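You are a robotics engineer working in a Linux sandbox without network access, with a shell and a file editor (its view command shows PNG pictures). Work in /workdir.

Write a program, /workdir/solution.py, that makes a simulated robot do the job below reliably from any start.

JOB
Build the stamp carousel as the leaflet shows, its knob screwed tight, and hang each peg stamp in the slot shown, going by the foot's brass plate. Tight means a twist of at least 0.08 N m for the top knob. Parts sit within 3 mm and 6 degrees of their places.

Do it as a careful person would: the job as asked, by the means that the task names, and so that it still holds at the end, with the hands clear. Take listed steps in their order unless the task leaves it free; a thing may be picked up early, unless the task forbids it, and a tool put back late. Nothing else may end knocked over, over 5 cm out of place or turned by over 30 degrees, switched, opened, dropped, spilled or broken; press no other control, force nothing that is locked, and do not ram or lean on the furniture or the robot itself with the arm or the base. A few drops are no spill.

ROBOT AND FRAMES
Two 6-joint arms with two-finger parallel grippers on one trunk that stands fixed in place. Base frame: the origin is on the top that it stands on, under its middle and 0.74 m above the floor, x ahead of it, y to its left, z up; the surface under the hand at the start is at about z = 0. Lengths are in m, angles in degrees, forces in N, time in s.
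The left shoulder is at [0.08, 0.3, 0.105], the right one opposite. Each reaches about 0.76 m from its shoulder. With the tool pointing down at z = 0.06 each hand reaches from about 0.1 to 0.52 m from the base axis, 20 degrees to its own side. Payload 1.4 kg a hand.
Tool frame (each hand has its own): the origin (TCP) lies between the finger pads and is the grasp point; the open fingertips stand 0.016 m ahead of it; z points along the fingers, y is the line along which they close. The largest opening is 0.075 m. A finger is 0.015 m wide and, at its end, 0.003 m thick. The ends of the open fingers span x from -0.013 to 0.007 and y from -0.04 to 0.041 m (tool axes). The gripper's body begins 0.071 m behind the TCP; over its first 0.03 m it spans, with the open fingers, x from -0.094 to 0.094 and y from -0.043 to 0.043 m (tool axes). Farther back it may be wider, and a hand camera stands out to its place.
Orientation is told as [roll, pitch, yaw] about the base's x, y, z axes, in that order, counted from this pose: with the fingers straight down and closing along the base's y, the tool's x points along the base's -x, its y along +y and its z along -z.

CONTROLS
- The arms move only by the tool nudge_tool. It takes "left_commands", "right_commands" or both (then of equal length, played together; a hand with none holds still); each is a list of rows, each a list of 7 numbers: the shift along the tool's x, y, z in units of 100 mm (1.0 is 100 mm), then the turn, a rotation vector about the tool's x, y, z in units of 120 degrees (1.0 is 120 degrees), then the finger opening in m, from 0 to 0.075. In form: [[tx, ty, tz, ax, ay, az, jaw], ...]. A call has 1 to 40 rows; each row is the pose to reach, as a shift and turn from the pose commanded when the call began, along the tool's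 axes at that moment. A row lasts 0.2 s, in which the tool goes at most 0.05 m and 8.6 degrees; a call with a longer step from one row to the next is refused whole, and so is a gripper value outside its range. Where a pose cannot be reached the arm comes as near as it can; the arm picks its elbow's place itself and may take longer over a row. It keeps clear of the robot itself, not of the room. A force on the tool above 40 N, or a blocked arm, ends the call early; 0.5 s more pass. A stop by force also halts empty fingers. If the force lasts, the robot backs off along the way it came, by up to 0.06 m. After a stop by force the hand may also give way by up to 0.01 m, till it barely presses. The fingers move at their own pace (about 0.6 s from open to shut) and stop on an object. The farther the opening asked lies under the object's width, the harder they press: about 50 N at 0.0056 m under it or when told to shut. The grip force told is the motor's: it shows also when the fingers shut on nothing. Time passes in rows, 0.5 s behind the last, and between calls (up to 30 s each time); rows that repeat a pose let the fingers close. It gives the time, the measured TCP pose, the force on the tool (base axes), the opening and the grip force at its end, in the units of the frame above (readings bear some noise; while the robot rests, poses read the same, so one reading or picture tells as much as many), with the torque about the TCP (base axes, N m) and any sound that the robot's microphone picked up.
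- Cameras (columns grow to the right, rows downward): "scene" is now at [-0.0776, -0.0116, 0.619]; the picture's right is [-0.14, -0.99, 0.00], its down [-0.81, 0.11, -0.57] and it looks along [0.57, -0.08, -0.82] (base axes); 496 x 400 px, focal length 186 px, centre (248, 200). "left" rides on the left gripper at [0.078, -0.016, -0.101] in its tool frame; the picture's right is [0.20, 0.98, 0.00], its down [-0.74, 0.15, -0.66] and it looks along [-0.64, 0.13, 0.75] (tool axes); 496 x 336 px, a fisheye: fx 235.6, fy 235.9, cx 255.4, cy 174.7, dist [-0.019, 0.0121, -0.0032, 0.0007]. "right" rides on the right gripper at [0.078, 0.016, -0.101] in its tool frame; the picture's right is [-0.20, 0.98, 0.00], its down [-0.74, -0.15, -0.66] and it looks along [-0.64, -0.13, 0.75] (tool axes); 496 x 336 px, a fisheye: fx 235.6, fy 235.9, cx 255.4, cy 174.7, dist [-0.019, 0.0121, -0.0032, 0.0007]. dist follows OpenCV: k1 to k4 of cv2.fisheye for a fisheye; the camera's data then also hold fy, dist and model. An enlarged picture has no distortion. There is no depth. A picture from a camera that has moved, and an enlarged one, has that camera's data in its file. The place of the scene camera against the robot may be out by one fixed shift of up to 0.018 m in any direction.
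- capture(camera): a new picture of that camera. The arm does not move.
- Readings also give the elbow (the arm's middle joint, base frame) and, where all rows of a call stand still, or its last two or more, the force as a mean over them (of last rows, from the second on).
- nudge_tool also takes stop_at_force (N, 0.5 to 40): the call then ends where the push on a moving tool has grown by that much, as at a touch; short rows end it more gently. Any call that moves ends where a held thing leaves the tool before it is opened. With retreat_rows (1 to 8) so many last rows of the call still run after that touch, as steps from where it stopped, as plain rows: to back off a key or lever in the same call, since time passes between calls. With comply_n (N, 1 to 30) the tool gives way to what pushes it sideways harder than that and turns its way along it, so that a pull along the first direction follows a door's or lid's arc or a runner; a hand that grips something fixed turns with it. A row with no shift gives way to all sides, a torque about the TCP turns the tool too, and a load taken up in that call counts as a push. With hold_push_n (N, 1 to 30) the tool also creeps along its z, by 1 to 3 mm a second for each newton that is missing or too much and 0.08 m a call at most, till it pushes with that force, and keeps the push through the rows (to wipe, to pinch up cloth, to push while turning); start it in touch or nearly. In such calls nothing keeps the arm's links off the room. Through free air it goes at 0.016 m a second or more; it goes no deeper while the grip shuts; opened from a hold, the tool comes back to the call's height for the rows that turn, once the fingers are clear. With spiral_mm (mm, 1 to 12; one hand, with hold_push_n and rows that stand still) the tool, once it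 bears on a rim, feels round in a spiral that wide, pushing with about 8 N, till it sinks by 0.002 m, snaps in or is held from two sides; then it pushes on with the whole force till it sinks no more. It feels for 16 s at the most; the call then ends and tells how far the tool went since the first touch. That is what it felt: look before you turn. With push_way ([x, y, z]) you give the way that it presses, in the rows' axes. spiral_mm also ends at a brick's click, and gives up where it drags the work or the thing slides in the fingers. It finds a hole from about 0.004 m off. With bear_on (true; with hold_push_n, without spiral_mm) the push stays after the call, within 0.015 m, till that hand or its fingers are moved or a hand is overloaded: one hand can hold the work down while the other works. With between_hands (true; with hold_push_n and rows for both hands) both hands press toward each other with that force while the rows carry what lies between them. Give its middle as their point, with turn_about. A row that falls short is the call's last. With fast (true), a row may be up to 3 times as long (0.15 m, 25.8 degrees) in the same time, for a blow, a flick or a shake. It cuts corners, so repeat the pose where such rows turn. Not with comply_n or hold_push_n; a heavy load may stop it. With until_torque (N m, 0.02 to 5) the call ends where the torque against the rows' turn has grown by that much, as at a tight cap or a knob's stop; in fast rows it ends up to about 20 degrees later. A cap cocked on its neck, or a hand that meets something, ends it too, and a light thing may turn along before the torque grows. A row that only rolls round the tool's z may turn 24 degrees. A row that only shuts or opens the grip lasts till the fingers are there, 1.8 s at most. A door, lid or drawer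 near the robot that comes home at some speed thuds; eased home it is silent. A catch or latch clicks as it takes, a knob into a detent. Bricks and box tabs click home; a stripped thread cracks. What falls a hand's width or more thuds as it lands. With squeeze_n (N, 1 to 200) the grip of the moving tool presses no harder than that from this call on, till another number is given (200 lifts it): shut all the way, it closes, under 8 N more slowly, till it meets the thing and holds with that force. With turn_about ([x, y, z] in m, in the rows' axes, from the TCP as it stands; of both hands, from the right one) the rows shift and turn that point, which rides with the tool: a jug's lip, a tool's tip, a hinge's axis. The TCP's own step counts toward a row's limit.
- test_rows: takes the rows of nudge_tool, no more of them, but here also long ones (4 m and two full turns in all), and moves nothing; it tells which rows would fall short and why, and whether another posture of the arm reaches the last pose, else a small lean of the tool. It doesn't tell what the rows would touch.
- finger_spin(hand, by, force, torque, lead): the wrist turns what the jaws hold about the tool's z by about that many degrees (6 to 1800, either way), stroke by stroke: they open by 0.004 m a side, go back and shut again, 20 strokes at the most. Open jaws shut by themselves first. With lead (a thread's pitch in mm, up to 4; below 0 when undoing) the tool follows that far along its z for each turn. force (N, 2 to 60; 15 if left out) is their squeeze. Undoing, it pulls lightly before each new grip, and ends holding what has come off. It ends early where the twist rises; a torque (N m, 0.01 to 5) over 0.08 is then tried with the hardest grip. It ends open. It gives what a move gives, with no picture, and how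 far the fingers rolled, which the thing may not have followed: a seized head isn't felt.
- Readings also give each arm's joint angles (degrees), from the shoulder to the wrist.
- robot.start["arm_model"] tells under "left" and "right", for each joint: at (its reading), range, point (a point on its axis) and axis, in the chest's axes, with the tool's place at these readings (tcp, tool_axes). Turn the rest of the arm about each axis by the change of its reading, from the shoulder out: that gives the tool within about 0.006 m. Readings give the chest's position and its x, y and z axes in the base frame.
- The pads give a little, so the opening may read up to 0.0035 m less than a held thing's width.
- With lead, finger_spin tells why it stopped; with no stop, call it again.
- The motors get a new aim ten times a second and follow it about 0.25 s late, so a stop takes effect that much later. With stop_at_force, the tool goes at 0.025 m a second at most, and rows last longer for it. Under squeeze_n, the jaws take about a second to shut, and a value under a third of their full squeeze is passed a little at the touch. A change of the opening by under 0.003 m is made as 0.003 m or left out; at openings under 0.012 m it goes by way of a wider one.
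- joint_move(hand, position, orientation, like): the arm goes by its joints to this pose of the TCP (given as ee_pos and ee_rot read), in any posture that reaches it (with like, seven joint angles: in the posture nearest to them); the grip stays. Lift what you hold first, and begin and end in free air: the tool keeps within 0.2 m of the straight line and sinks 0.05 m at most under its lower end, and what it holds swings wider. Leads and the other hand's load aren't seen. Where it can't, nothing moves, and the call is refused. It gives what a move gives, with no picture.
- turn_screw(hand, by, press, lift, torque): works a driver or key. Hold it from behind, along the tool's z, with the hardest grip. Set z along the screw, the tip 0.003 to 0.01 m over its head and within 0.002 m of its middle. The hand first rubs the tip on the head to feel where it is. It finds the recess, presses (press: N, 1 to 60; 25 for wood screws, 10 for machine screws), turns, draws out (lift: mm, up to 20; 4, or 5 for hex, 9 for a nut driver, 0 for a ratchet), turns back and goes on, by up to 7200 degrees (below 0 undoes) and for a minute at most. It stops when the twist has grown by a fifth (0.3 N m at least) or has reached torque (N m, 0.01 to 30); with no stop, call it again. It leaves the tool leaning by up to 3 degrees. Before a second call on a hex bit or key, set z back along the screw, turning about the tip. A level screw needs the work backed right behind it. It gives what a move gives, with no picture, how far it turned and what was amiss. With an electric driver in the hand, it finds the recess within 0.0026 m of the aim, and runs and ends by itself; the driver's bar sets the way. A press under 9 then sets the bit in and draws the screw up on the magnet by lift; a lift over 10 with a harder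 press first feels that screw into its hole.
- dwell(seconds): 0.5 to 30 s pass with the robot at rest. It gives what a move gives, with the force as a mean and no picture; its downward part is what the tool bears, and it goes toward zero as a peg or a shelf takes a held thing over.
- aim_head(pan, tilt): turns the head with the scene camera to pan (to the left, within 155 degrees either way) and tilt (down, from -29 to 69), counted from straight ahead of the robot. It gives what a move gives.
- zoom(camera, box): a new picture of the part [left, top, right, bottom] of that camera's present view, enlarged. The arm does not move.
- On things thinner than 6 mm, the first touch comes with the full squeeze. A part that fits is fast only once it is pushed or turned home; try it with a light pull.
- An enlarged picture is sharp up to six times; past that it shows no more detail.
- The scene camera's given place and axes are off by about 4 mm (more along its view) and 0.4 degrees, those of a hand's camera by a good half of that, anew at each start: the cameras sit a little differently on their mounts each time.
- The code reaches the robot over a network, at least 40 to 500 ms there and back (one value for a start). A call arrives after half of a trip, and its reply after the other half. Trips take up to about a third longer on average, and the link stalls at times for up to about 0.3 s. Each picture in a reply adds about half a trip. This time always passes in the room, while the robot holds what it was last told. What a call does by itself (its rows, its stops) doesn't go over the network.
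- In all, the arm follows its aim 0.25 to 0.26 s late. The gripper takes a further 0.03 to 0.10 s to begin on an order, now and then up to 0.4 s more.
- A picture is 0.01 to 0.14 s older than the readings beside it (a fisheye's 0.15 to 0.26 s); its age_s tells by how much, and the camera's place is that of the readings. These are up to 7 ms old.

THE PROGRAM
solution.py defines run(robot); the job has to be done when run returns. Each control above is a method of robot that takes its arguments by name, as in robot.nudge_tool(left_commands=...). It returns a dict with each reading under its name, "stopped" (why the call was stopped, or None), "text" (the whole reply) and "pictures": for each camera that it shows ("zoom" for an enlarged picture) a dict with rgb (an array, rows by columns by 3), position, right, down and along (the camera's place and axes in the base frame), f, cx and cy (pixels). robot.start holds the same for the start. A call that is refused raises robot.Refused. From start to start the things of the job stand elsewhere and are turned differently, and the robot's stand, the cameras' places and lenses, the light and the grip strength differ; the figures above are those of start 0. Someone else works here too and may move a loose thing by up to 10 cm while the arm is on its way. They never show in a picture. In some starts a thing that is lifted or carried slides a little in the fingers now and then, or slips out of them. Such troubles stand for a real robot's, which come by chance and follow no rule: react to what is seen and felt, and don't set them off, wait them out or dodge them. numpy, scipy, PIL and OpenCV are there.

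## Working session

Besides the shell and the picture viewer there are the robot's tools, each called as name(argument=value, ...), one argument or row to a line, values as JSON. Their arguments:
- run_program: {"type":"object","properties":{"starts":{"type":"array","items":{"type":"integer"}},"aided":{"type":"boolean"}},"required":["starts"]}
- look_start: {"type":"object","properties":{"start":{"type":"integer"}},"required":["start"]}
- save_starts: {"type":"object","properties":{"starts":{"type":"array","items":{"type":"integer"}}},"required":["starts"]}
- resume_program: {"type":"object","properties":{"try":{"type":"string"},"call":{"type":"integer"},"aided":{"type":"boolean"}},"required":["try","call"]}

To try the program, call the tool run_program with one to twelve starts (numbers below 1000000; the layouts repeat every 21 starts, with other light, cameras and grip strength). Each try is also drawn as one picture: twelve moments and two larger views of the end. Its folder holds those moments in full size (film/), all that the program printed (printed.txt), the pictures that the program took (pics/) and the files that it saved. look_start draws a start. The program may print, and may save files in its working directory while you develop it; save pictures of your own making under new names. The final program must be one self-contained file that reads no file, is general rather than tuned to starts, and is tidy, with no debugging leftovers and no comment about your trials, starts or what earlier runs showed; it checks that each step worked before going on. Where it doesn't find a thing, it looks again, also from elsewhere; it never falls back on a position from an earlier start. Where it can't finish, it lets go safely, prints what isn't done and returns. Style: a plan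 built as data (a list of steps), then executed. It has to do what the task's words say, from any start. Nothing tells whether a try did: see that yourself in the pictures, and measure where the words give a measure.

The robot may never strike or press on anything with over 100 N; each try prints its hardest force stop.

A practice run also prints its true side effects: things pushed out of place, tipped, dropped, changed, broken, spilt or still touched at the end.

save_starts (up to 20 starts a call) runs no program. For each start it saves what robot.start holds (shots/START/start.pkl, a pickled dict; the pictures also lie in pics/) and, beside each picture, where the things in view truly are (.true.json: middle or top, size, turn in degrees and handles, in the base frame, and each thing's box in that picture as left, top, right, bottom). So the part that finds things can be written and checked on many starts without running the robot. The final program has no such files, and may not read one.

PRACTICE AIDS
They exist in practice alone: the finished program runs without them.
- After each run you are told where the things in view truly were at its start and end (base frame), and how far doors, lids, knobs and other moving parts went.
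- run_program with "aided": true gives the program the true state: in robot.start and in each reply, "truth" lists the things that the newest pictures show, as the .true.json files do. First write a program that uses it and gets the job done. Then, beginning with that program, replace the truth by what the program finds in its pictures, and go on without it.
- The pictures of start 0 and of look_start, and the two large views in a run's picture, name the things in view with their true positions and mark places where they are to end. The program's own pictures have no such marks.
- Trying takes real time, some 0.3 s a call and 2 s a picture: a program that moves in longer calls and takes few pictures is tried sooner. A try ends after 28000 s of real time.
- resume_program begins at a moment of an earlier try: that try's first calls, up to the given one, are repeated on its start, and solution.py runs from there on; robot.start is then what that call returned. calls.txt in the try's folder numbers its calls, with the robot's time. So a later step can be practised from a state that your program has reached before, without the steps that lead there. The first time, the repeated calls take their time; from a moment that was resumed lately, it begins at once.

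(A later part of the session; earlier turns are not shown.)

```bash
cd /workdir && cat src/d_match.py src/e_belief.py src/f_arm.py
```

```text
# ---------------------------------------------------------------- colours and edges

# Colours as shares of the table's colour in the same camera.
COLOUR = dict(foot=(0.33, 0.54, 0.49), brass=(0.82, 0.64, 0.27), wood=(0.80, 0.58, 0.38), steel=(0.7, 0.7, 0.7),
              hole=(0.1, 0.1, 0.1), black=(0.22, 0.22, 0.23), finger=(0.27, 0.27, 0.27),
              red=(0.87, 0.26, 0.24), orange=(0.99, 0.50, 0.21), yellow=(1.0, 0.80, 0.22), green=(0.27, 0.62, 0.32),
              teal=(0.21, 0.61, 0.60), blue=(0.25, 0.38, 0.75), purple=(0.49, 0.31, 0.68), pink=(0.98, 0.58, 0.69),
              white=(1.13, 1.10, 1.05), grey=(0.6, 0.6, 0.61), brown=(0.44, 0.29, 0.20))
BRIGHTNESS = dict(hole=(0.0, 1.0), black=(0.0, 0.36), finger=(0.0, 0.42), steel=(0.25, 1.6), white=(0.75, 2.0), grey=(0.36, 0.75),
                  wood=(0.27, 1.1), brown=(0.15, 0.42))


def likeness(rgb, material):
    """0 to 1: how well these colours (shares of the table's) suit the material, in light or shade."""
    light = rgb.mean(-1)
    r, g, b = COLOUR[material]
    mean = (r + g + b) / 3
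    low, high = BRIGHTNESS.get(material, (0.5 * mean, 1.7 * mean))
    cost = (np.maximum(low - light, 0) ** 2 + np.maximum(light - high, 0) ** 2) / 0.07 ** 2
    if material == 'hole':
        return np.exp(-0.5 * cost)
    scale = 1 / (light + 0.15)
    u, v = (rgb[..., 0] - rgb[..., 1]) * scale, (rgb[..., 2] - rgb[..., 1]) * scale
    tint = vec(r - g, b - g) / mean
    strength = norm(tint)
    if strength < 0.1:
        return np.exp(-0.5 * (cost + (u * u + v * v) / 0.07 ** 2))
    along = (u * tint[0] + v * tint[1]) / strength
    across = (u * tint[1] - v * tint[0]) / strength
    due = strength * light * scale
    off = np.maximum(np.maximum(0.8 * due - along, along - 1.3 * due), 0)
    return np.exp(-0.5 * (cost + (off ** 2 + across ** 2) / (0.04 + 0.04 * strength) ** 2))


def contrast(a, b):
    """Difference of two colours, in which tint counts more than shading."""
    d = a - b
    grey = d.mean(-1)
    return np.sqrt(grey ** 2 + 2.5 * np.sum((d - grey[..., None]) ** 2, -1))


def edge_merit(inside, outside, material):
    """0 to 1: how well a pair of colours suits an edge of this material."""
    step = contrast(inside, outside) / (0.25 + 0.5 * (inside.mean(-1) + outside.mean(-1)))
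    merit = step ** 2 / (step ** 2 + 0.08 ** 2) * (0.03 + 0.97 * likeness(inside, material))
    if material == 'hole':
        return merit * (inside.mean(-1) < outside.mean(-1))
    if material == 'white':
        return merit * np.where(inside.mean(-1) > outside.mean(-1), 1.0, 0.4)
    return merit if material in ('steel', 'grey') else merit * (1 - 0.75 * likeness(outside, material))


def edge_candidates(image, uv, normal, material, reach, keep=3):
    """Offsets along each normal at which an edge of the material may lie, and their merits."""
    steps = np.arange(-reach - 3, reach + 4)
    line = uv[:, None] + steps[:, None] * normal[:, None]
    side = 1.2 * normal[:, None, ::-1] * [1, -1]
    profile = (sample(image, line) + sample(image, line + side) + sample(image, line - side)) / 3
    slope = contrast(profile[:, 2:], profile[:, :-2])[:, 1:-1]
    left, middle, right = slope[:, :-2], slope[:, 1:-1], slope[:, 2:]
    merit = edge_merit((profile[:, :-6] + profile[:, 1:-5]) / 2, (profile[:, 6:] + profile[:, 5:-1]) / 2, material)
    strongest = cv2.dilate(slope.astype(np.float32), np.ones((1, 9), np.uint8))[:, 1:-1]
    merit *= ((middle >= left) & (middle > right)) * (middle / np.maximum(strongest, 1e-6))
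    offset = steps[3:-3] + 0.5 * (right - left) / np.maximum(2 * middle - left - right, 1e-6)
    best = np.argsort(-merit, 1)[:, :keep]
    merit = np.take_along_axis(merit, best, 1)
    return np.where(merit > 0, np.take_along_axis(offset, best, 1), 0.0), merit


# ---------------------------------------------------------------- estimation

class Belief:
    """Named blocks of unknowns with one joint Gaussian."""

    def __init__(self):
        self.x, self.P, self.at = np.zeros(0), np.zeros((0, 0)), {}

    def reset(self, name, sigma, value=0.0):
        """Starts a block anew, independent of all else. `sigma` is a list, or a covariance matrix."""
        sigma = np.asarray(sigma, float)
        if name not in self.at:
            self.at[name] = slice(len(self.x), len(self.x) + len(sigma))
            self.x, self.P = np.pad(self.x, (0, len(sigma))), np.pad(self.P, (0, len(sigma)))
        at = self.at[name]
        self.x[at], self.P[at], self.P[:, at] = value, 0.0, 0.0
        self.P[at, at] = sigma if sigma.ndim == 2 else np.diag(sigma ** 2)

    def loosen(self, name, sigma):
        at = self.at[name]
        self.P[at, at] += np.diag(np.asarray(sigma, float) ** 2)

    def fade(self, name, share, sigma):
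        """Keeps only this share of what is known of a block whose lasting spread is `sigma`."""
        at = self.at[name]
        self.x[at] *= share
        self.P[at] *= share
        self.P[:, at] *= share
        self.loosen(name, np.asarray(sigma) * np.sqrt(1 - share ** 2))

    def observe(self, slopes, miss, sigma):
        """Takes in that slopes @ (true - mean) = miss, within sigma."""
        weight = 1 / np.asarray(sigma, float) ** 2
        self.x, self.P = conditioned(self.x, self.P, slopes.T @ (weight[:, None] * slopes), slopes.T @ (weight * miss))


def conditioned(x, P, H, g):
    """Mean and covariance after evidence with information H and pull g, both taken at x."""
    used = np.flatnonzero(np.abs(H).sum(0) > 0)
    if not len(used):
        return x, P
    H = H[np.ix_(used, used)]
    gain = np.linalg.solve((np.eye(len(used)) + H @ P[np.ix_(used, used)]).T, P[:, used].T).T
    P = P - gain @ H @ P[used]
    return x + gain @ g[used], (P + P.T) / 2


class Trace:
    """The outline samples of one body in one picture, and how they move with the unknowns."""

    def __init__(self, view, name, pieces, camera, camera_slopes, pose, pose_slopes):
        self.name, self.pieces = name, pieces
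        self.uv, self.normal, X = (np.vstack([getattr(o, key)[o.free] for o in pieces]) for key in ('uv', 'normal', 'X'))
        self.material = np.concatenate([[o.piece.material] * o.free.sum() for o in pieces])
        self.weight = np.concatenate([np.full(o.free.sum(), min(1.0, o.spacing / 6)) for o in pieces])
        lens = np.stack([(view.project(X + 1e-6 * e) - self.uv) / 1e-6 for e in np.eye(3)], -1) @ camera.R.T
        arm = camera(X) - pose.p
        self.flow = np.concatenate([lens, np.cross(arm[:, None], lens)], -1)
        self.J = np.einsum('ni,nij->nj', self.normal, self.flow)
        carried = camera_slopes.copy()
        carried[:3] -= skew(pose.p - camera.p) @ camera_slopes[3:]
        self.A = pose_slopes - carried

    def spread(self, P):
        """Root mean square doubt of the samples' places, in pixels."""
        flow = self.flow.reshape(-1, 6)
        return float(np.sqrt(max(np.mean(np.sum(flow @ (self.A @ P @ self.A.T) * flow, 1)), 0)))

    def search(self, image, reach):
        self.offset, self.merit = np.zeros((len(self.uv), 3)), np.zeros((len(self.uv), 3))
        for material in set(self.material):
            mine = self.material == material
            self.offset[mine], self.merit[mine] = edge_candidates(image, self.uv[mine], self.normal[mine], material, reach)

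    def evidence(self, step, blur):
        """Information and pull on the unknowns from the edges near the outline moved by `step`."""
        miss = self.offset - (self.J @ (self.A @ step))[:, None]
        fit = self.merit * np.exp(-0.5 * (miss / blur) ** 2)
        self.support = fit.max(1)
        share = fit / (fit.sum(1, keepdims=True) + 0.08)
        weight = share.sum(1)
        target = (share * self.offset).sum(1) / np.maximum(weight, 1e-9)
        weight = weight * self.weight / (0.55 * blur) ** 2
        J = np.c_[self.J, np.ones(len(target))]
        H, g = J.T @ (weight[:, None] * J), J.T @ (weight * target)
        kept = np.linalg.inv(np.eye(7) + H * MODEL_DOUBT ** 2)
        H, g = (kept @ H)[:6, :6], (kept @ g)[:6]
        return self.A.T @ ((H + H.T) / 2) @ self.A, self.A.T @ g


# What a single picture cannot settle about one body: its shift, its turn, and a swelling of its outline in pixels.
MODEL_DOUBT = vec(0.12 * MM, 0.12 * MM, 0.12 * MM, 0.2 * DEG, 0.2 * DEG, 0.2 * DEG, 0.25)


def coarse_search(image, traces, P):
    """Tries the widest ways in which the outlines may be off. Gives the best step and the doubt that is left."""
    picks = [np.unique(np.linspace(0, len(t.uv) - 1, int(np.clip(t.weight.sum(), 6, 900 / max(len(traces), 6)))).astype(int)) for t in traces]
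    flow = np.concatenate([t.flow[k] @ t.A for t, k in zip(traces, picks)])
    uv, normal, material = (np.concatenate([getattr(t, key)[k] for t, k in zip(traces, picks)]) for key in ('uv', 'normal', 'material'))
    used = np.flatnonzero(np.abs(flow).sum((0, 1)) > 0)
    flow, step = flow[:, :, used], np.zeros(len(P))
    for _ in range(5):
        values, vectors = np.linalg.eigh(P[np.ix_(used, used)])
        root = vectors * np.sqrt(np.maximum(values, 0))
        _, size, ways = np.linalg.svd(flow.reshape(-1, len(used)) @ root / np.sqrt(len(uv)), full_matrices=False)
        if size[0] < 2.5:
            break
        pitch = max(2.0, (np.prod(np.maximum(6 * size[:3], 3)) / 2500) ** (1 / 3), 6 * size[0] / 36)
        axes = [np.arange(-int(3 * s / pitch), int(3 * s / pitch) + 1) * pitch / max(s, 1e-9) for s in size[:3]]
        grid = np.stack(np.meshgrid(*axes), -1).reshape(-1, len(axes))
        grid = grid[np.sum(grid ** 2, 1) < 3.2 ** 2]
        modes = root @ ways[:len(axes)].T
        places = uv + flow @ step[used] + np.einsum('nik,hk->hni', flow @ modes, grid)
        score = -0.25 * np.sum(grid ** 2, 1)
        for kind in set(material):
            mine = material == kind
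            across = max(2.0, 0.7 * pitch) * normal[mine]
            merit = edge_merit(sample(image, places[:, mine] - across), sample(image, places[:, mine] + across), kind)
            score += merit.sum(1) * (0.4 if kind in ('steel', 'grey', 'hole') else 1.0)
        reading = np.zeros((len(axes), len(P)))
        reading[:, used] = np.linalg.pinv(root).T.dot(ways[:len(axes)].T).T
        step = step + P @ reading.T @ grid[score.argmax()]
        P = conditioned(step, P, reading.T @ (((size[:3] / (0.6 * pitch)) ** 2)[:, None] * reading), np.zeros(len(P)))[1]
    return step, P


def fit_picture(x0, P0, view, image, camera_of, bodies_of, measured, aligned=False):
    """Fits the outlines of the `measured` bodies to a picture; `aligned` ones need no wide search.

    camera_of(x) gives the camera's pose and slopes; bodies_of(x) gives {name: (shape, pose, slopes)}.
    Returns the new mean and covariance, and for each body (share of its outline confirmed, samples in sight).
    """
    def traces_at(x):
        camera, camera_slopes = camera_of(x)
        bodies = bodies_of(x)
        seen = outlines(view, camera, {name: body[:2] for name, body in bodies.items()})
        traces = []
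        for name in measured:
            pieces = [o for o in seen if o.name == name and o.free.any()]
            if sum(o.free.sum() for o in pieces) >= 8:
                traces.append(Trace(view, name, pieces, camera, camera_slopes, *bodies[name][1:]))
        return traces

    x, P, doubt = x0, P0, P0
    traces = traces_at(x)
    if not aligned and any(t.spread(P) > 2.5 for t in traces):
        step, doubt = coarse_search(image, traces, P)
        x = x + step
        traces = traces_at(x)
    for widest, blurs in ((14, (1.0, 0.7, 0.5, 0.35, 0.25)), (5, (0.5, 0.35, 0.25)), (3, (0.3, 0.0, 0.0)))[aligned:]:
        if not traces:
            return x0, P0, {}
        reach = [int(np.clip(3 * t.spread(doubt) + 3, 3, widest)) for t in traces]
        for trace, r in zip(traces, reach):
            trace.search(image, r)
        found = x
        for share in blurs:
            parts = [t.evidence(found - x, max(1.0, 0.6 * r * share)) for t, r in zip(traces, reach)]
            H, g = sum(p[0] for p in parts), sum(p[1] for p in parts)
            found, P = conditioned(x0, P0, H, g + H @ (x - x0))
        x, last = found, traces
        if widest > 3:
            traces = traces_at(x)
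    return x, P, {t.name: (float(np.average(t.support > 0.15, weights=t.weight)), float(t.weight.sum())) for t in last}


# ---------------------------------------------------------------- the arms

DOWN = np.diag([-1.0, 1.0, -1.0])
WRIST_TO_TOOL = np.array([[0, 0, 1.0], [0, 1, 0], [-1, 0, 0]])
JOINT_LOW, JOINT_HIGH = vec(-148, -88, 2, -88, 2, -118) * DEG, vec(173, 118, 175, 88, 178, 118) * DEG
UPPER_ARM, FOREARM, WRIST, TOOL = 0.264, vec(0.245, 0, 0.06), 0.074, vec(0.1664, 0, -0.044)
BACKLASH = 0.08 * DEG
PLAY = vec(0.55 * MM, 0.55 * MM, 0.55 * MM, 0.16 * DEG, 0.16 * DEG, 0.16 * DEG)
OPEN = 0.075


def tool_axes(yaw, tilt):
    """Fingers pointing down, leaning by `tilt` toward `yaw`, and closing level."""
    return rot_z(yaw) @ rot_y(-tilt) @ DOWN


def joint_margin(q):
    return -np.pi if q is None else float(min((q - JOINT_LOW).min(), (JOINT_HIGH - q).min()))


def carried(parent, rest, x=None, at=None):
    """Pose and slopes of a thing that sits at `rest` on a parent (pose, slopes), off by the unknowns x[at]."""
    pose = parent[0] @ (rest if at is None else rest.nudged(x[at]))
    slopes = parent[1].copy()
    slopes[:3] -= skew(pose.p - parent[0].p) @ slopes[3:]
    if at is not None:
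        slopes[:3, at.start:at.start + 3] += parent[0].R
        slopes[3:, at.start + 3:at.stop] += parent[0].R
    return pose, slopes


class Arm:
    """An arm's kinematics, its last readings, and how its true pose differs from them."""

    def __init__(self, name, belief, start):
        self.name, self.belief = name, belief
        self.side = 1 if name == 'left' else -1
        self.shoulder = vec(0.06, 0.3 * self.side, 0.105)
        belief.reset(name, [5 * MM, 5 * MM, 3 * MM] + list(vec(0.6, 0.8, 0.8, 1.8, 1.5, 3.0) * DEG))
        belief.reset(name + ' play', PLAY)
        belief.reset(name + ' eye', [2.2 * MM] * 3 + [0.25 * DEG] * 3)
        self.lag, self.base_angle = 0.0, 0.0
        self.read(start)
        self.mount = self.reading.inverse() @ View(start['pictures'][name]).stated
        self.shapes = dict(palm=palm_shape(self.side), finger={s: finger_shape(s) for s in (1, -1)}, rim={s: rim_shape(s) for s in (1, -1)})

    def chain(self, q):
        """The tool's pose, and a point and the axis of each joint."""
        s = -self.side
        R = rot_z(s * q[0])
        points, axes = [self.shoulder, self.shoulder + 0.02 * R[:, 0]], [s * UP] + [R[:, 1]] * 3
        for angle, link in ((q[1], UPPER_ARM * UP), (q[2] - np.pi / 2, FOREARM), (q[3], vec(WRIST, 0, 0))):
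            R = R @ rot_y(angle)
            points.append(points[-1] + R @ link)
        axes.append(-s * R[:, 2])
        R = R @ rot_z(-s * (q[4] - np.pi / 2))
        axes.append(s * R[:, 0])
        R = R @ rot_x(s * q[5])
        return Pose(points[-1] + R @ TOOL, R @ WRIST_TO_TOOL), np.array(points + points[-1:]), np.array(axes)

    def solve(self, pose):
        """The joint angles of a tool pose, or None where it is too far."""
        s = -self.side
        M = pose.R @ WRIST_TO_TOOL.T
        wrist = pose.p - M @ TOOL - self.shoulder
        heading = azimuth(wrist)
        M = rot_z(-heading) @ M
        pitch = np.arctan2(-M[2, 0], M[0, 0])
        r, z = np.hypot(wrist[0], wrist[1]) - 0.02 - WRIST * np.cos(pitch), wrist[2] + WRIST * np.sin(pitch)
        a, b, d = UPPER_ARM, norm(FOREARM), np.hypot(r, z)
        if not 0.03 < d < a + b - 0.002:
            return None
        lean = np.arctan2(r, z) - np.arccos((a * a + d * d - b * b) / (2 * a * d))
        elbow = np.pi - np.arccos((a * a + b * b - d * d) / (2 * a * b)) + np.arctan2(FOREARM[2], FOREARM[0])
        return vec(s * heading, lean, elbow, pitch - lean - elbow + np.pi / 2,
                   np.pi / 2 - s * np.arcsin(np.clip(M[1, 0], -1, 1)), s * np.arctan2(-M[1, 2], M[1, 1]))

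    def read(self, reply):
        R = Rotation.from_euler('xyz', reply[self.name + '_ee_rot'], degrees=True).as_matrix() @ DOWN
        self.reading = Pose(reply[self.name + '_ee_pos'], R)
        self.joints = self.solve(self.reading)
        if self.joints is None:
            self.joints = np.delete(reply[self.name + '_joint angles'], 2) * DEG
        self.opening = reply[self.name + '_grip_width']
        self.pass_through(self.joints)

    def pass_through(self, q):
        """Follows the base joint's backlash."""
        if abs(q[0] - self.base_angle) > BACKLASH:
            self.lag = float(np.clip(self.lag - (q[0] - self.base_angle), -BACKLASH, BACKLASH))
            self.base_angle = q[0]

    def errors(self, x):
        own = x[self.belief.at[self.name]]
        return own[:3], own[3:] + vec(self.lag, 0, 0, 0, 0, 0), x[self.belief.at[self.name + ' play']]

    def tool(self, x):
        """The tool's true pose and its slopes."""
        shift, offsets, play = self.errors(x)
        pose, points, axes = self.chain(self.joints + offsets)
        slopes, first = np.zeros((6, len(x))), self.belief.at[self.name].start
        slopes[:3, first:first + 3] = np.eye(3)
        slopes[:, first + 3:first + 9] = np.c_[np.cross(axes, pose.p - points), axes].T
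        slopes[:, self.belief.at[self.name + ' play']] = np.eye(6)
        return pose.shifted(shift).nudged(play), slopes

    @property
    def pose(self):
        return self.tool(self.belief.x)[0]

    def joints_for(self, pose):
        """The joint readings at which the tool truly has this pose, or None."""
        shift, offsets, play = self.errors(self.belief.x)
        q = self.solve(pose.nudged(-play).shifted(-shift))
        return None if q is None else q - offsets

    def pose_at(self, q):
        shift, offsets, play = self.errors(self.belief.x)
        return self.chain(q + offsets)[0].shifted(shift).nudged(play)

    def bodies(self, tool, own_camera):
        """The hand as a camera sees it."""
        bodies = {f'{self.name} palm': (self.shapes['palm'][:1 if own_camera else None], *tool)}
        for s in (1, -1):
            finger = carried(tool, Pose([0, s * self.opening / 2, 0]))
            bodies[f'{self.name} finger {s}'] = (self.shapes['finger'][s], *finger)
            if own_camera:
                bodies[f'rim {s}'] = (self.shapes['rim'][s], *finger)
        return bodies
```

```bash
cd /workdir && cat src/g_world.py src/h_find.py
```

```text
# ---------------------------------------------------------------- what the robot believes

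SCENE_DOUBT = [10 * MM] * 3 + [0.4 * DEG] * 3


class Part:
    """A part rests on its parent: the table (None), another part, or the arm that holds it."""

    def __init__(self, name):
        self.name, self.shape = name, shape_of(name)
        self.parent, self.rest = None, None
        self.keyed = name in ('foot', 'lwheel', 'swheel')

    @property
    def known(self):
        return self.rest is not None

    @property
    def loose(self):
        return self.known and self.parent is None


class Sighting:
    """A picture, made ready for fitting."""

    def __init__(self, camera, view, white):
        self.camera, self.view = camera, view
        self.image = cv2.GaussianBlur((view.rgb / white).astype(np.float32), (0, 0), 0.6)


def table_colour(view):
    """The table's colour in a picture: the lighter of the untinted pixels where the table should be."""
    grid = np.stack(np.meshgrid(np.arange(0.12, 0.52, 0.004), np.arange(-0.3, 0.3, 0.004), [0.0]), -1).reshape(-1, 3)
    X = view.stated.inverse()(grid)
    uv = view.project(X)
    colours = sample(view.rgb.astype(np.float32), uv[view.shows(uv) & (X[:, 2] > 0)])
    tint = colours / colours.mean(1, keepdims=True).clip(1)
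    colours = colours[np.linalg.norm(tint - np.median(tint, 0), axis=1) < 0.1]
    light = colours.mean(1)
    return np.median(colours[(light >= np.percentile(light, 45)) & (light <= np.percentile(light, 90))], 0)


class World:
    """The robot's controls and cameras, and one joint estimate of cameras, arms and parts."""

    def __init__(self, robot):
        self.robot, self.belief = robot, Belief()
        self.belief.reset('scene', SCENE_DOUBT)
        self.arms = {name: Arm(name, self.belief, robot.start) for name in ('left', 'right')}
        self.parts = {name: Part(name) for name in PART_NAMES}
        for name in PART_NAMES:
            self.belief.reset(name, np.zeros(6))
        self.foot = self.parts['foot']
        self.white, self.full_view, self.fence = {}, {}, fence_around([(0.5, 0.3), (0.5, -0.3)])

    def call(self, control, **arguments):
        reply = getattr(self.robot, control)(**arguments)
        if 'left_ee_pos' in reply:
            for arm in self.arms.values():
                arm.read(reply)
        return reply

    # -- poses

    def frames(self, x):
        """Pose and slopes of the table (None), both tools and every known part."""
        frames = {None: (Pose(), np.zeros((6, len(x))))}
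        frames.update({arm: arm.tool(x) for arm in self.arms.values()})
        for part in self.parts.values():
            if part.known:
                frames[part] = carried(frames[part.parent], part.rest, x, self.belief.at[part.name])
        return frames

    def pose(self, thing):
        return self.frames(self.belief.x)[thing][0]

    def local(self, part):
        """A part's pose on its parent."""
        return part.rest.nudged(self.belief.x[self.belief.at[part.name]])

    def put(self, part, parent, rest, sigma):
        part.parent, part.rest = parent, rest
        self.belief.reset(part.name, sigma)

    def doubt_between(self, a, b):
        """Standard deviation of part a's place against part b's, in the worst direction."""
        frames = self.frames(self.belief.x)
        A = frames[a][1][:3] - carried(frames[b], frames[b][0].inverse() @ frames[a][0])[1][:3]
        return float(np.sqrt(np.linalg.eigvalsh(A @ self.belief.P @ A.T).max()))

    def camera(self, name, view, x):
        if name == 'scene':
            return carried((Pose(), np.zeros((6, len(x)))), view.stated, x, self.belief.at['scene'])
        arm = self.arms[name]
        return carried(arm.tool(x), Pose(arm.mount.p, arm.reading.R.T @ view.stated.R), x, self.belief.at[name + ' eye'])

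    def bodies(self, camera, x):
        frames = self.frames(x)
        bodies = {part.name: (part.shape, *frames[part]) for part in self.parts.values() if part.known}
        for arm in self.arms.values():
            bodies.update(arm.bodies(frames[arm], own_camera=arm.name == camera))
        return bodies

    # -- pictures

    def sighting(self, camera, view):
        if camera not in self.white:
            self.white[camera] = table_colour(view)
        return Sighting(camera, view, self.white[camera])

    def capture(self, camera):
        self.full_view[camera] = View(self.call('capture', camera=camera)['pictures'][camera])
        return self.sighting(camera, self.full_view[camera])

    def zoom(self, camera, point, width):
        """An enlarged picture that shows about this width around a point."""
        view = self.full_view[camera]
        if camera == 'scene':
            place = self.camera(camera, view, self.belief.x)[0]
        else:
            arm = self.arms[camera]
            place = arm.pose @ arm.mount.nudged(self.belief.x[self.belief.at[camera + ' eye']])
        X = place.inverse()(point)
        half = np.clip(width * view.f[0] / norm(X), 83, 300) / 2 * vec(1, view.height / view.width if camera == 'scene' else 1)
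        centre = np.clip(view.project(X), half, vec(view.width, view.height) - half)
        reply = self.call('zoom', camera=camera, box=[float(v) for v in np.r_[centre - half, centre + half]])
        return self.sighting(camera, View(reply['pictures']['zoom']))

    def panorama(self):
        """The whole work area in six enlarged pictures of the scene camera, joined."""
        view = self.full_view['scene']
        size = vec(view.width, view.height) * view.f[0] / 1080
        corner = view.project(view.stated.inverse()(vec(0.29, 0, 0))) - size * [1.5, 1]
        tiles = [[self.call('zoom', camera='scene', box=[float(v) for v in np.r_[corner + size * [i, j], corner + size * [i + 1, j + 1]]])
                  ['pictures']['zoom'] for i in range(3)] for j in range(2)]
        joined = np.vstack([np.hstack([tile['rgb'] for tile in row]) for row in tiles])
        return self.sighting('scene', View(dict(tiles[0][0], rgb=joined)))

    def fit(self, sighting, names, P=None, aligned=False):
        return fit_picture(self.belief.x, self.belief.P if P is None else P, sighting.view, sighting.image,
                           lambda x: self.camera(sighting.camera, sighting.view, x), lambda x: self.bodies(sighting.camera, x),
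                           names, aligned)

    def measure(self, sighting, names=None, aligned=False):
        """Learns from a picture. Returns {name: True or False} for the bodies that it confirms or refutes."""
        names = [p.name for p in self.parts.values() if p.known] if names is None else names
        x, P, support = self.fit(sighting, names, aligned=aligned)
        verdict = {name: share > 0.5 for name, (share, samples) in support.items() if samples > 10 or share > 0.7}
        if any(share <= 0.5 for share, _ in support.values()):
            x, P, _ = self.fit(sighting, [name for name, (share, _) in support.items() if share > 0.5], aligned=aligned)
        self.belief.x, self.belief.P = x, P
        self.support = support
        return verdict
# ---------------------------------------------------------------- finding parts

WORK_AREA = ((0.07, 0.57), (-0.41, 0.41))


def probes(part):
    """Points within the part's main pieces, by material, the most telling material first."""
    groups = {}
    for piece in part.shape:
        if piece.kind != 'mark' and piece.material != 'steel' and piece.radius > 0.012:
            reach = np.abs(piece.points[:, :2]).max()
            rings = ((0.35, 0), (0.6, 0), (0.92, 0)) if reach > 0.03 else ((0.8, -0.7), (0.8, 0.7))
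            groups[piece.material] = np.vstack([circle(out * reach, piece.centre[2] + up * piece.half_height, 10) for out, up in rings])
    return sorted(groups.items(), key=lambda item: (item[0] in ('white', 'grey'), item[0] == ('black' if part.keyed else 'wood')))


def restings(part):
    """The ways in which a part can rest on the table over the origin."""
    return [Pose()]


def table_doubt(part, pose, shift, turn):
    return [shift, shift, 0, 0, 0, turn if part.keyed or pose.axis[2] < 0.9 else 0]


class Finder:
    """Looks in one picture for parts whose place is not known."""

    def __init__(self, world, sighting):
        self.world, self.sighting, self.maps = world, sighting, {}
        self.grid = np.stack(np.meshgrid(*(np.arange(low, high, 3 * MM) for low, high in WORK_AREA), [0.0]), -1).reshape(-1, 3)
        self.update()

    def update(self):
        """Notes which pixels are explained by what is known."""
        world, view = self.world, self.sighting.view
        self.camera = world.camera(self.sighting.camera, view, world.belief.x)[0]
        bodies = {name: body[:2] for name, body in world.bodies(self.sighting.camera, world.belief.x).items()}
        self.taken = np.zeros((view.height, view.width), np.uint8)
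        for outline in outlines(view, self.camera, bodies):
            self.taken |= outline.mask(view, 1)

    def suits(self, material, points):
        """How well the colours at each set of points suit the material, leaving out those that are hidden."""
        if material not in self.maps:
            self.maps[material] = likeness(self.sighting.image, material).astype(np.float32)
        X = self.camera.inverse()(points)
        uv = self.sighting.view.project(X)
        clear = (sample(self.taken, uv) == 0) & self.sighting.view.shows(uv) & (X[..., 2] > 0)
        return (sample(self.maps[material], uv) * clear).sum(-1) / np.maximum(clear.sum(-1), 0.5 * clear.shape[-1])

    def candidates(self, part, rests, count):
        """The poses at which the picture's colours suit the part best."""
        groups, found = probes(part), []
        for rest in rests:
            places, score = self.grid, 1.0
            for material, points in groups:
                score = score * self.suits(material, places[:, None] + rest(points))
                places, score = places[score > 0.08], score[score > 0.08]
            material, points = groups[0]
            middle = rest(points).mean(0)
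            around = circle(np.linalg.norm(rest(points) - middle, axis=1).max() + 0.02, 0, 12)
            score = score * (1 - self.suits(material, places[:, None] + middle + around))
            found += [(score[i], rest.shifted(places[i])) for i in np.argsort(-score)[:300]]
        best = []
        for score, pose in sorted(found, key=lambda item: -item[0]):
            middle = groups[0][1].mean(0)
            if len(best) < count and all(norm(pose(middle) - other(middle)) > 0.02 for other in best):
                best.append(pose)
        return best

    def turned_right(self, part, pose):
        """The foot with its plate, or a wheel with its slots, where the picture has them."""
        angles = np.arange(0, 360, 2) * DEG
        if part.name == 'foot':
            material, sign, points = 'brass', 1, np.array([[x, y, 10] for x in (33, 43) for y in (-15, -8, 0, 8, 15)]) * MM
        else:
            slots, first, radius = SLOTS[part.name]
            material, sign = 'wood', -1
            points = np.array([(radius + more) * level(first + k * 2 * np.pi / slots) + 2 * MM * UP for k in range(slots) for more in (0, 0.005, 0.01)])
        shifts = [vec(x, y, 0) * MM for x in (-4, -2, 0, 2, 4) for y in (-4, -2, 0, 2, 4)]
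        turned_points = np.array([points @ rot_z(a).T for a in angles])
        score = sign * self.suits(material, pose.p + np.array(shifts)[:, None, None] + turned_points)
        return Pose(pose.p, rot_z(angles[cv2.blur(score.max(0)[None].astype(np.float32), (3, 1)).argmax()]))

    def tried(self, part, pose):
        """How well the part suits the picture near this pose, and the pose at which it suits best."""
        world, at = self.world, self.world.belief.at[part.name]
        world.put(part, None, pose, table_doubt(part, pose, 3 * MM, 4 * DEG))
        alone = np.zeros_like(world.belief.P)
        alone[at, at] = world.belief.P[at, at]
        x, _, support = world.fit(self.sighting, [part.name], alone)
        share, samples = support.get(part.name, (0, 0))
        pose, part.rest = pose.nudged(x[at]), None
        colour = min(self.suits(material, pose(points)) for material, points in probes(part))
        return share * min(1, samples / 12) * min(1, colour / 0.35), pose

    def find(self, parts):
        """Places those of these parts in the world that the picture shows."""
        self.scores = {}
        for part in sorted(parts, key=lambda part: part.name not in LARGE):
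            poses = self.candidates(part, restings(part), 2 if part.keyed else 5)
            results = [self.tried(part, self.turned_right(part, pose) if part.keyed else pose) for pose in poses]
            score, pose = max(results, key=lambda result: result[0], default=(0, None))
            self.scores[part.name] = [r[0] for r in results if norm(r[1].p - pose.p) > 0.003] + [score]
            if score > 0.62:
                self.world.put(part, None, pose, table_doubt(part, pose, 0.1, 20 * DEG))
                self.world.measure(self.sighting, [part.name], aligned=True)
                self.update()
```

```bash
cd /workdir && cat src/i_space.py src/j_grips.py
```

```text
# ---------------------------------------------------------------- room to move

def finger_points():
    z, back, thick = np.array(FINGER_SECTIONS[::-1], float).T
    points = []
    for depth in (16, 12, 8, 3, -3, -10, -18, -27, -36, -45, -54, -62):
        rear = np.interp(depth, z, back)
        for x in np.linspace(rear, 7, int(np.clip((7 - rear) / 5, 3, 9))):
            points += [[x, 0, depth, 0], [x, np.interp(depth, z, thick), depth, 0]]
    return np.array(points) * MM


def palm_balls(side):
    balls = [[x, y, -68, 6] for x in np.linspace(-88, 1, 10) for y in np.linspace(-37, 37, 8)]
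    balls += [[x, y, -82, 13] for x in np.linspace(-81, -6, 5) for y in (-30, 0, 30)]
    balls += [[-44, 0, z, 32] for z in (-110, -140, -170)] + [[-84, 0, -102, 19]]
    balls += [[-16 + 88 * t, -16 * side * t, -123 + 7 * t, 8] for t in np.linspace(0, 1, 9)] + [[88, -18 * side, -112, 20]]
    return np.array(balls) * MM


def cylinders_of(part):
    """Upright cylinders around the part's pieces: height of the middle, radius, half height."""
    rows = []
    for piece in part.shape:
        if piece.kind != 'mark':
            top = piece.points[:, 2].max()
            bottom = piece.points[:, 2].min() - piece.thickness
            rows.append([(top + bottom) / 2, np.hypot(*piece.points[:, :2].T).max(), (top - bottom) / 2])
    return np.array(rows)


def skin_points(part):
    """Points on the part's surface, as balls of no size."""
    rings = [circle(radius, middle + up * half, int(12 + radius / 0.002)) for middle, radius, half in cylinders_of(part) for up in (-1, 0, 1)]
    return np.pad(np.vstack(rings), ((0, 0), (0, 1)))


FINGER_POINTS = finger_points()
PALM_BALLS = {side: palm_balls(side) for side in (1, -1)}
# The robot's mast and the columns of its arms: middle, axis, radius, half height.
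FIXTURES = [[0, 0, 0.35, 0, 0, 1, 0.065, 0.35], [0.06, 0.3, 0.07, 0, 0, 1, 0.048, 0.075], [0.06, -0.3, 0.07, 0, 0, 1, 0.048, 0.075]]


def hand_balls(arm, opening, load=None):
    """Balls (x, y, z, radius) in the tool's frame for a hand and its load (part, pose in the hand)."""
    finger = FINGER_POINTS + [0, opening / 2, 0, 0]
    balls = [finger, finger * [1, -1, 1, 1], PALM_BALLS[arm.side]]
    if load:
        skin = skin_points(load[0])
        skin[:, :3] = load[1](skin[:, :3])
        balls.append(skin)
    return np.vstack(balls)


class Space:
    """The things that a hand has to keep clear of."""

    def __init__(self, world, without=()):
        frames, rows = world.frames(world.belief.x), list(FIXTURES)
        for part in world.parts.values():
            if part.known and part not in without and not isinstance(part.parent, Arm):
                pose = frames[part][0]
                rows += [[*pose(middle * UP), *pose.axis, radius, half] for middle, radius, half in cylinders_of(part)]
        self.rows, self.fence = np.array(rows), world.fence

    def gaps(self, pose, balls):
        """The distance of the balls from the table and from each other thing, up to 3 cm."""
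        points, radii = pose(balls[:, :3]), balls[:, 3:]
        size = np.hypot(self.rows[:, 6], self.rows[:, 7])[:, None] + 0.03
        near = np.all((self.rows[:, :3] + size > (points - radii).min(0)) & (self.rows[:, :3] - size < (points + radii).max(0)), 1)
        middle, axis, (radius, half) = self.rows[near, :3], self.rows[near, 3:6], self.rows[near, 6:].T
        along = points @ axis.T - np.sum(middle * axis, 1)
        square_distance = np.sum(points ** 2, 1)[:, None] - 2 * points @ middle.T + np.sum(middle ** 2, 1)
        side, end = np.sqrt(np.maximum(square_distance - along ** 2, 0)) - radius, np.abs(along) - half
        distance = np.minimum(np.maximum(side, end), 0) + np.hypot(np.maximum(side, 0), np.maximum(end, 0))
        gaps = np.full(len(self.rows), 0.03)
        gaps[near] = (distance - radii).min(0)
        return np.minimum(np.r_[(points[:, 2:] - radii).min(), gaps], 0.03)

    def outreach(self, pose, balls):
        """How far low parts of the hand stand out of the area where the parts were laid out."""
        points = pose(balls[:, :3])
        beyond = (points[:, :2] @ self.fence[:, :2].T + self.fence[:, 2]).max(1) + balls[:, 3]
        return float((beyond - 0.3 * (points[:, 2] - balls[:, 3])).max())


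def fence_around(points):
    """The sides (normal, offset) of the smallest box along the base's axes that holds these places."""
    low, high = np.min(points, 0), np.max(points, 0)
    return np.array([[1, 0, -high[0]], [0, 1, -high[1]], [-1, 0, 0.0], [0, -1, low[1]]])


def line(a, b, step=0.012):
    """Poses from a to b, without a."""
    twist = a.twist_to(b)
    count = int(np.ceil(max(norm(twist[:3]) / step, norm(twist[3:]) / (5 * DEG), 1)))
    return [a.nudged(twist * (k + 1) / count) for k in range(count)]


def swing(arm, a, b):
    """Tool poses on the way between two sets of joint angles, without the first."""
    count = int(np.ceil(max(np.abs(b - a).max() / (4 * DEG), norm(arm.pose_at(a).p - arm.pose_at(b).p) / 0.012, 1)))
    return [arm.pose_at(a + (b - a) * (k + 1) / count) for k in range(count)]


def raised(arm, pose, height):
    """Joint angles for this pose lifted to a height, with the fingers leaning out as far as that takes."""
    top = Pose([pose.p[0], pose.p[1], max(height, pose.p[2])], pose.R)
    across = np.cross(unit((pose.p - arm.shoulder) * [1, 1, 0]), UP)
    for lean in np.arange(0, 61, 4) * DEG:
        q = arm.joints_for(Pose(top.p, rot(across * lean) @ top.R))
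        if joint_margin(q) > (3 * DEG if top.p[2] > pose.p[2] else 0):
            return q
    return None


def route(space, arm, start, goal, balls):
    """The lowest way from one pose to another that keeps well clear of everything, or None."""
    first, last = arm.joints_for(start), arm.joints_for(goal)
    if first is None or joint_margin(last) < 0:
        return None
    ends = [(pose.p, space.gaps(pose, balls)) for pose in (start, goal)]
    best, best_slack = None, -0.008
    for height in np.arange(min(start.p[2], goal.p[2]), max(0.3, start.p[2], goal.p[2]) + 0.01, 0.015):
        corners = [first, raised(arm, start, height), raised(arm, goal, height), last]
        if any(q is None for q in corners):
            continue
        legs = [swing(arm, a, b) for a, b in zip(corners, corners[1:]) if norm(a - b) > 1e-4]
        slack = 0.0
        for pose in (pose for leg in legs for pose in leg):
            wanted = np.min([gaps - 0.002 + 0.1 * norm(pose.p - p) for p, gaps in ends], 0).clip(None, 0.016)
            gaps = space.gaps(pose, balls)
            slack = min(slack, (gaps - wanted).min() if np.all(gaps > wanted.clip(None, 0.004)) else -1)
            if slack < best_slack:
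                break
        if slack == 0:
            return legs
        if slack > best_slack:
            best, best_slack = legs, slack
    return best
# ---------------------------------------------------------------- choosing how to hold a part

SPINDLE_TOP, FINGER_END = 146 * MM, vec(2, 0, 16) * MM
HOVER = 40 * MM
# For each kind of part: its width where it is held, and how far above its underside the fingers end.
HOLD = dict(collar=(26, 1.0), sleeve=(20.6, 23), lwheel=(23.1, 6), swheel=(23.1, 6), knob=(26.2, 9), lstamp=(19.9, 35.5), sstamp=(17.2, 30))


def kind_of(part):
    return 'lstamp' if part.name in LARGE else 'sstamp' if part.name in SMALL else part.name.rstrip('12')


class Grip:
    """One arm's way to hold a part, with the fingers leaning by `tilt` from the part's axis."""

    def __init__(self, arm, part, tilt):
        self.arm, self.part, self.tilt = arm, part, tilt
        self.width, lowest = vec(*HOLD[kind_of(part)]) * MM
        self.height = lowest + max(5 * MM * np.sin(tilt), -9 * MM * np.sin(tilt))
        self.wide, self.ajar = self.width + 0.015, self.width + 0.009

    def tool(self, pose, spin):
        """The tool's pose for the part at `pose`, turned by `spin` about the part's axis."""
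        return pose @ Pose(self.height * UP, tool_axes(spin, self.tilt)) @ Pose(-FINGER_END)

    def load(self):
        return self.part, self.tool(Pose(), 0).inverse()


def unease(arm, checks):
    """The cost of a move [(space, tool pose, balls)]: nearness to things, to joint limits and to the work area's edge."""
    margin, strain, reach, gaps = np.pi, 0.0, 0.0, {}
    for _, pose, _ in checks:
        q = arm.joints_for(pose)
        margin = min(margin, joint_margin(q))
        if margin < 2.5 * DEG or (pose(PALM_BALLS[arm.side][:, :3])[:, 2] - PALM_BALLS[arm.side][:, 3]).min() < 10 * MM:
            return np.inf
        stretch = max(0, norm((pose.p - arm.shoulder)[:2]) - 0.42)
        strain = max(strain, ((q[4] - np.pi / 2) / (50 * DEG)) ** 2 + (q[5] / (100 * DEG)) ** 2 + (stretch / 0.04) ** 2)
    for space, pose, balls in checks:
        gaps[space] = np.minimum(gaps.get(space, 1.0), space.gaps(pose, balls)[1:])
        if gaps[space].min() < 0.8 * MM:
            return np.inf
        reach = max(reach, space.outreach(pose, balls))
    crowding = sum(np.sum((np.maximum(0, 12 - gap / MM) / 3.5) ** 2) for gap in gaps.values())
    return crowding + (max(0, 12 - margin / DEG) / 4) ** 2 + (max(0, reach / MM - 15) / 10) ** 2 + 0.5 * strain


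class Transfer:
    """A way to move a part: the grip, its spin about the part, the part's turn on its seat, and the way out of its place."""

    def __init__(self, cost, grip, spin, turn, way_out):
        self.cost, self.grip, self.arm, self.spin, self.turn, self.way_out = cost, grip, grip.arm, spin, turn, way_out


def way_out(world, part, space):
    """A sideways shift after which the part can be lifted straight up."""
    pose, skin = world.pose(part), skin_points(part)
    away = unit((pose.p - world.pose(world.foot).p) * [1, 1, 0])
    shifts = [0 * UP] + [length * rot_z(angle * DEG) @ away for length in (0.008, 0.016, 0.028) for angle in (0, 40, -40)]
    room = [min(space.gaps(pose.shifted(shift + up * UP), skin)[1:].min() for up in (0.003, 0.02, HOVER, 0.06)) for shift in shifts]
    return shifts[int(np.argmax(np.minimum(room, 0.005)))]


def choose_transfer(world, part, seat, arms):
    """The easiest way to take the part from the table to its seat, or None."""
    spins = np.arange(36) * 10 * DEG
    space, pose, best = Space(world, [part]), world.pose(part), None
    out = way_out(world, part, space)
    for arm in arms:
        for tilt in seat.tilts:
            grip = Grip(arm, part, tilt * DEG)
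            spread, shut = hand_balls(arm, grip.wide), hand_balls(arm, grip.width)
            picks = np.array([unease(arm, [(space, tool.shifted(up * UP), spread) for up in (0, 0.012, 0.025, HOVER)]
                                     + [(space, tool.shifted(out + up * UP), shut) for up in ((0.003, HOVER) if out.any() else ())])
                              for tool in (grip.tool(pose, spin) for spin in spins)])
            if picks.min() + seat.price(grip) > (best.cost if best else 1e3):
                continue
            places = np.array([unease(arm, seat.checks(grip, spin)) for spin in spins])
            steps = np.arange(36) - np.arange(36)[:, None]
            costs = np.where(steps % (9 if part.keyed else 1) == 0, picks[:, None] + places + seat.price(grip), np.inf)
            i, j = np.unravel_index(costs.argmin(), costs.shape)
            if costs[i, j] < (best.cost if best else 1e3):
                best = Transfer(costs[i, j], grip, spins[i], spins[j] - spins[i], out)
    return best


class SpindleSeat:
    """A place on the spindle, at a height above the table."""
    tilts = (28, 34, 22, 38, 16)

    def __init__(self, world, part, height):
        self.world, self.parent, self.height = world, world.foot, height
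        self.space, self.foot = Space(world, [part]), world.pose(world.foot)

    def at(self, height):
        return Pose(height * UP)

    def lowest(self, grip):
        """How far down the hand can take the part before the spindle's top meets the gripper."""
        return max(self.height + 1 * MM, SPINDLE_TOP + 7 * MM - grip.height - 78 * MM / np.cos(grip.tilt))

    def price(self, grip):
        return ((self.lowest(grip) - self.height) / 0.025) ** 2 + ((grip.tilt / DEG - 26) / 12) ** 2

    def checks(self, grip, spin):
        balls = hand_balls(grip.arm, grip.ajar)
        return [(self.space, grip.tool(self.foot @ self.at(height), spin), balls) for height in (SPINDLE_TOP + 0.016, self.lowest(grip))]


class SlotSeat:
    """A wheel's slot. Its frame is that of a stamp hanging there, with x pointing out of the slot."""
    tilts = (22, 30, 14, 6, 36, -4, -14)

    def __init__(self, world, part, wheel, number):
        slots, first, radius = SLOTS[wheel.name]
        size = DIM[kind_of(part)]
        angle = first + number * 2 * np.pi / slots
        self.parent, self.wheel = wheel, world.pose(wheel)
        self.home = Pose(radius * level(angle) + (DIM[wheel.name]['t'] - size['z3']) * MM * UP, rot_z(angle))
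        self.entry = (DIM[wheel.name]['R'] + size['R'] + 4) * MM - radius
        self.space, self.beside, self.skin = Space(world, [part]), Space(world, [part, wheel]), skin_points(part)

    def at(self, out, up):
        return self.home @ Pose([out, 0, up])

    def blocked(self):
        return min(self.beside.gaps(self.wheel @ self.at(self.entry * share, 4 * MM), self.skin).min() for share in (0, 0.5, 1)) < 3 * MM

    def price(self, grip):
        return ((grip.tilt / DEG - 22) / 14) ** 2

    def checks(self, grip, spin):
        shut, ajar = hand_balls(grip.arm, grip.width), hand_balls(grip.arm, grip.ajar)
        way = [(0, 0, ajar), (0, 0.015, ajar), (0, HOVER, ajar), (self.entry / 2, 0.004, shut), (self.entry, 0.004, shut), (self.entry, HOVER, shut)]
        return [(self.space, grip.tool(self.wheel @ self.at(out, up), spin), balls) for out, up, balls in way]
```

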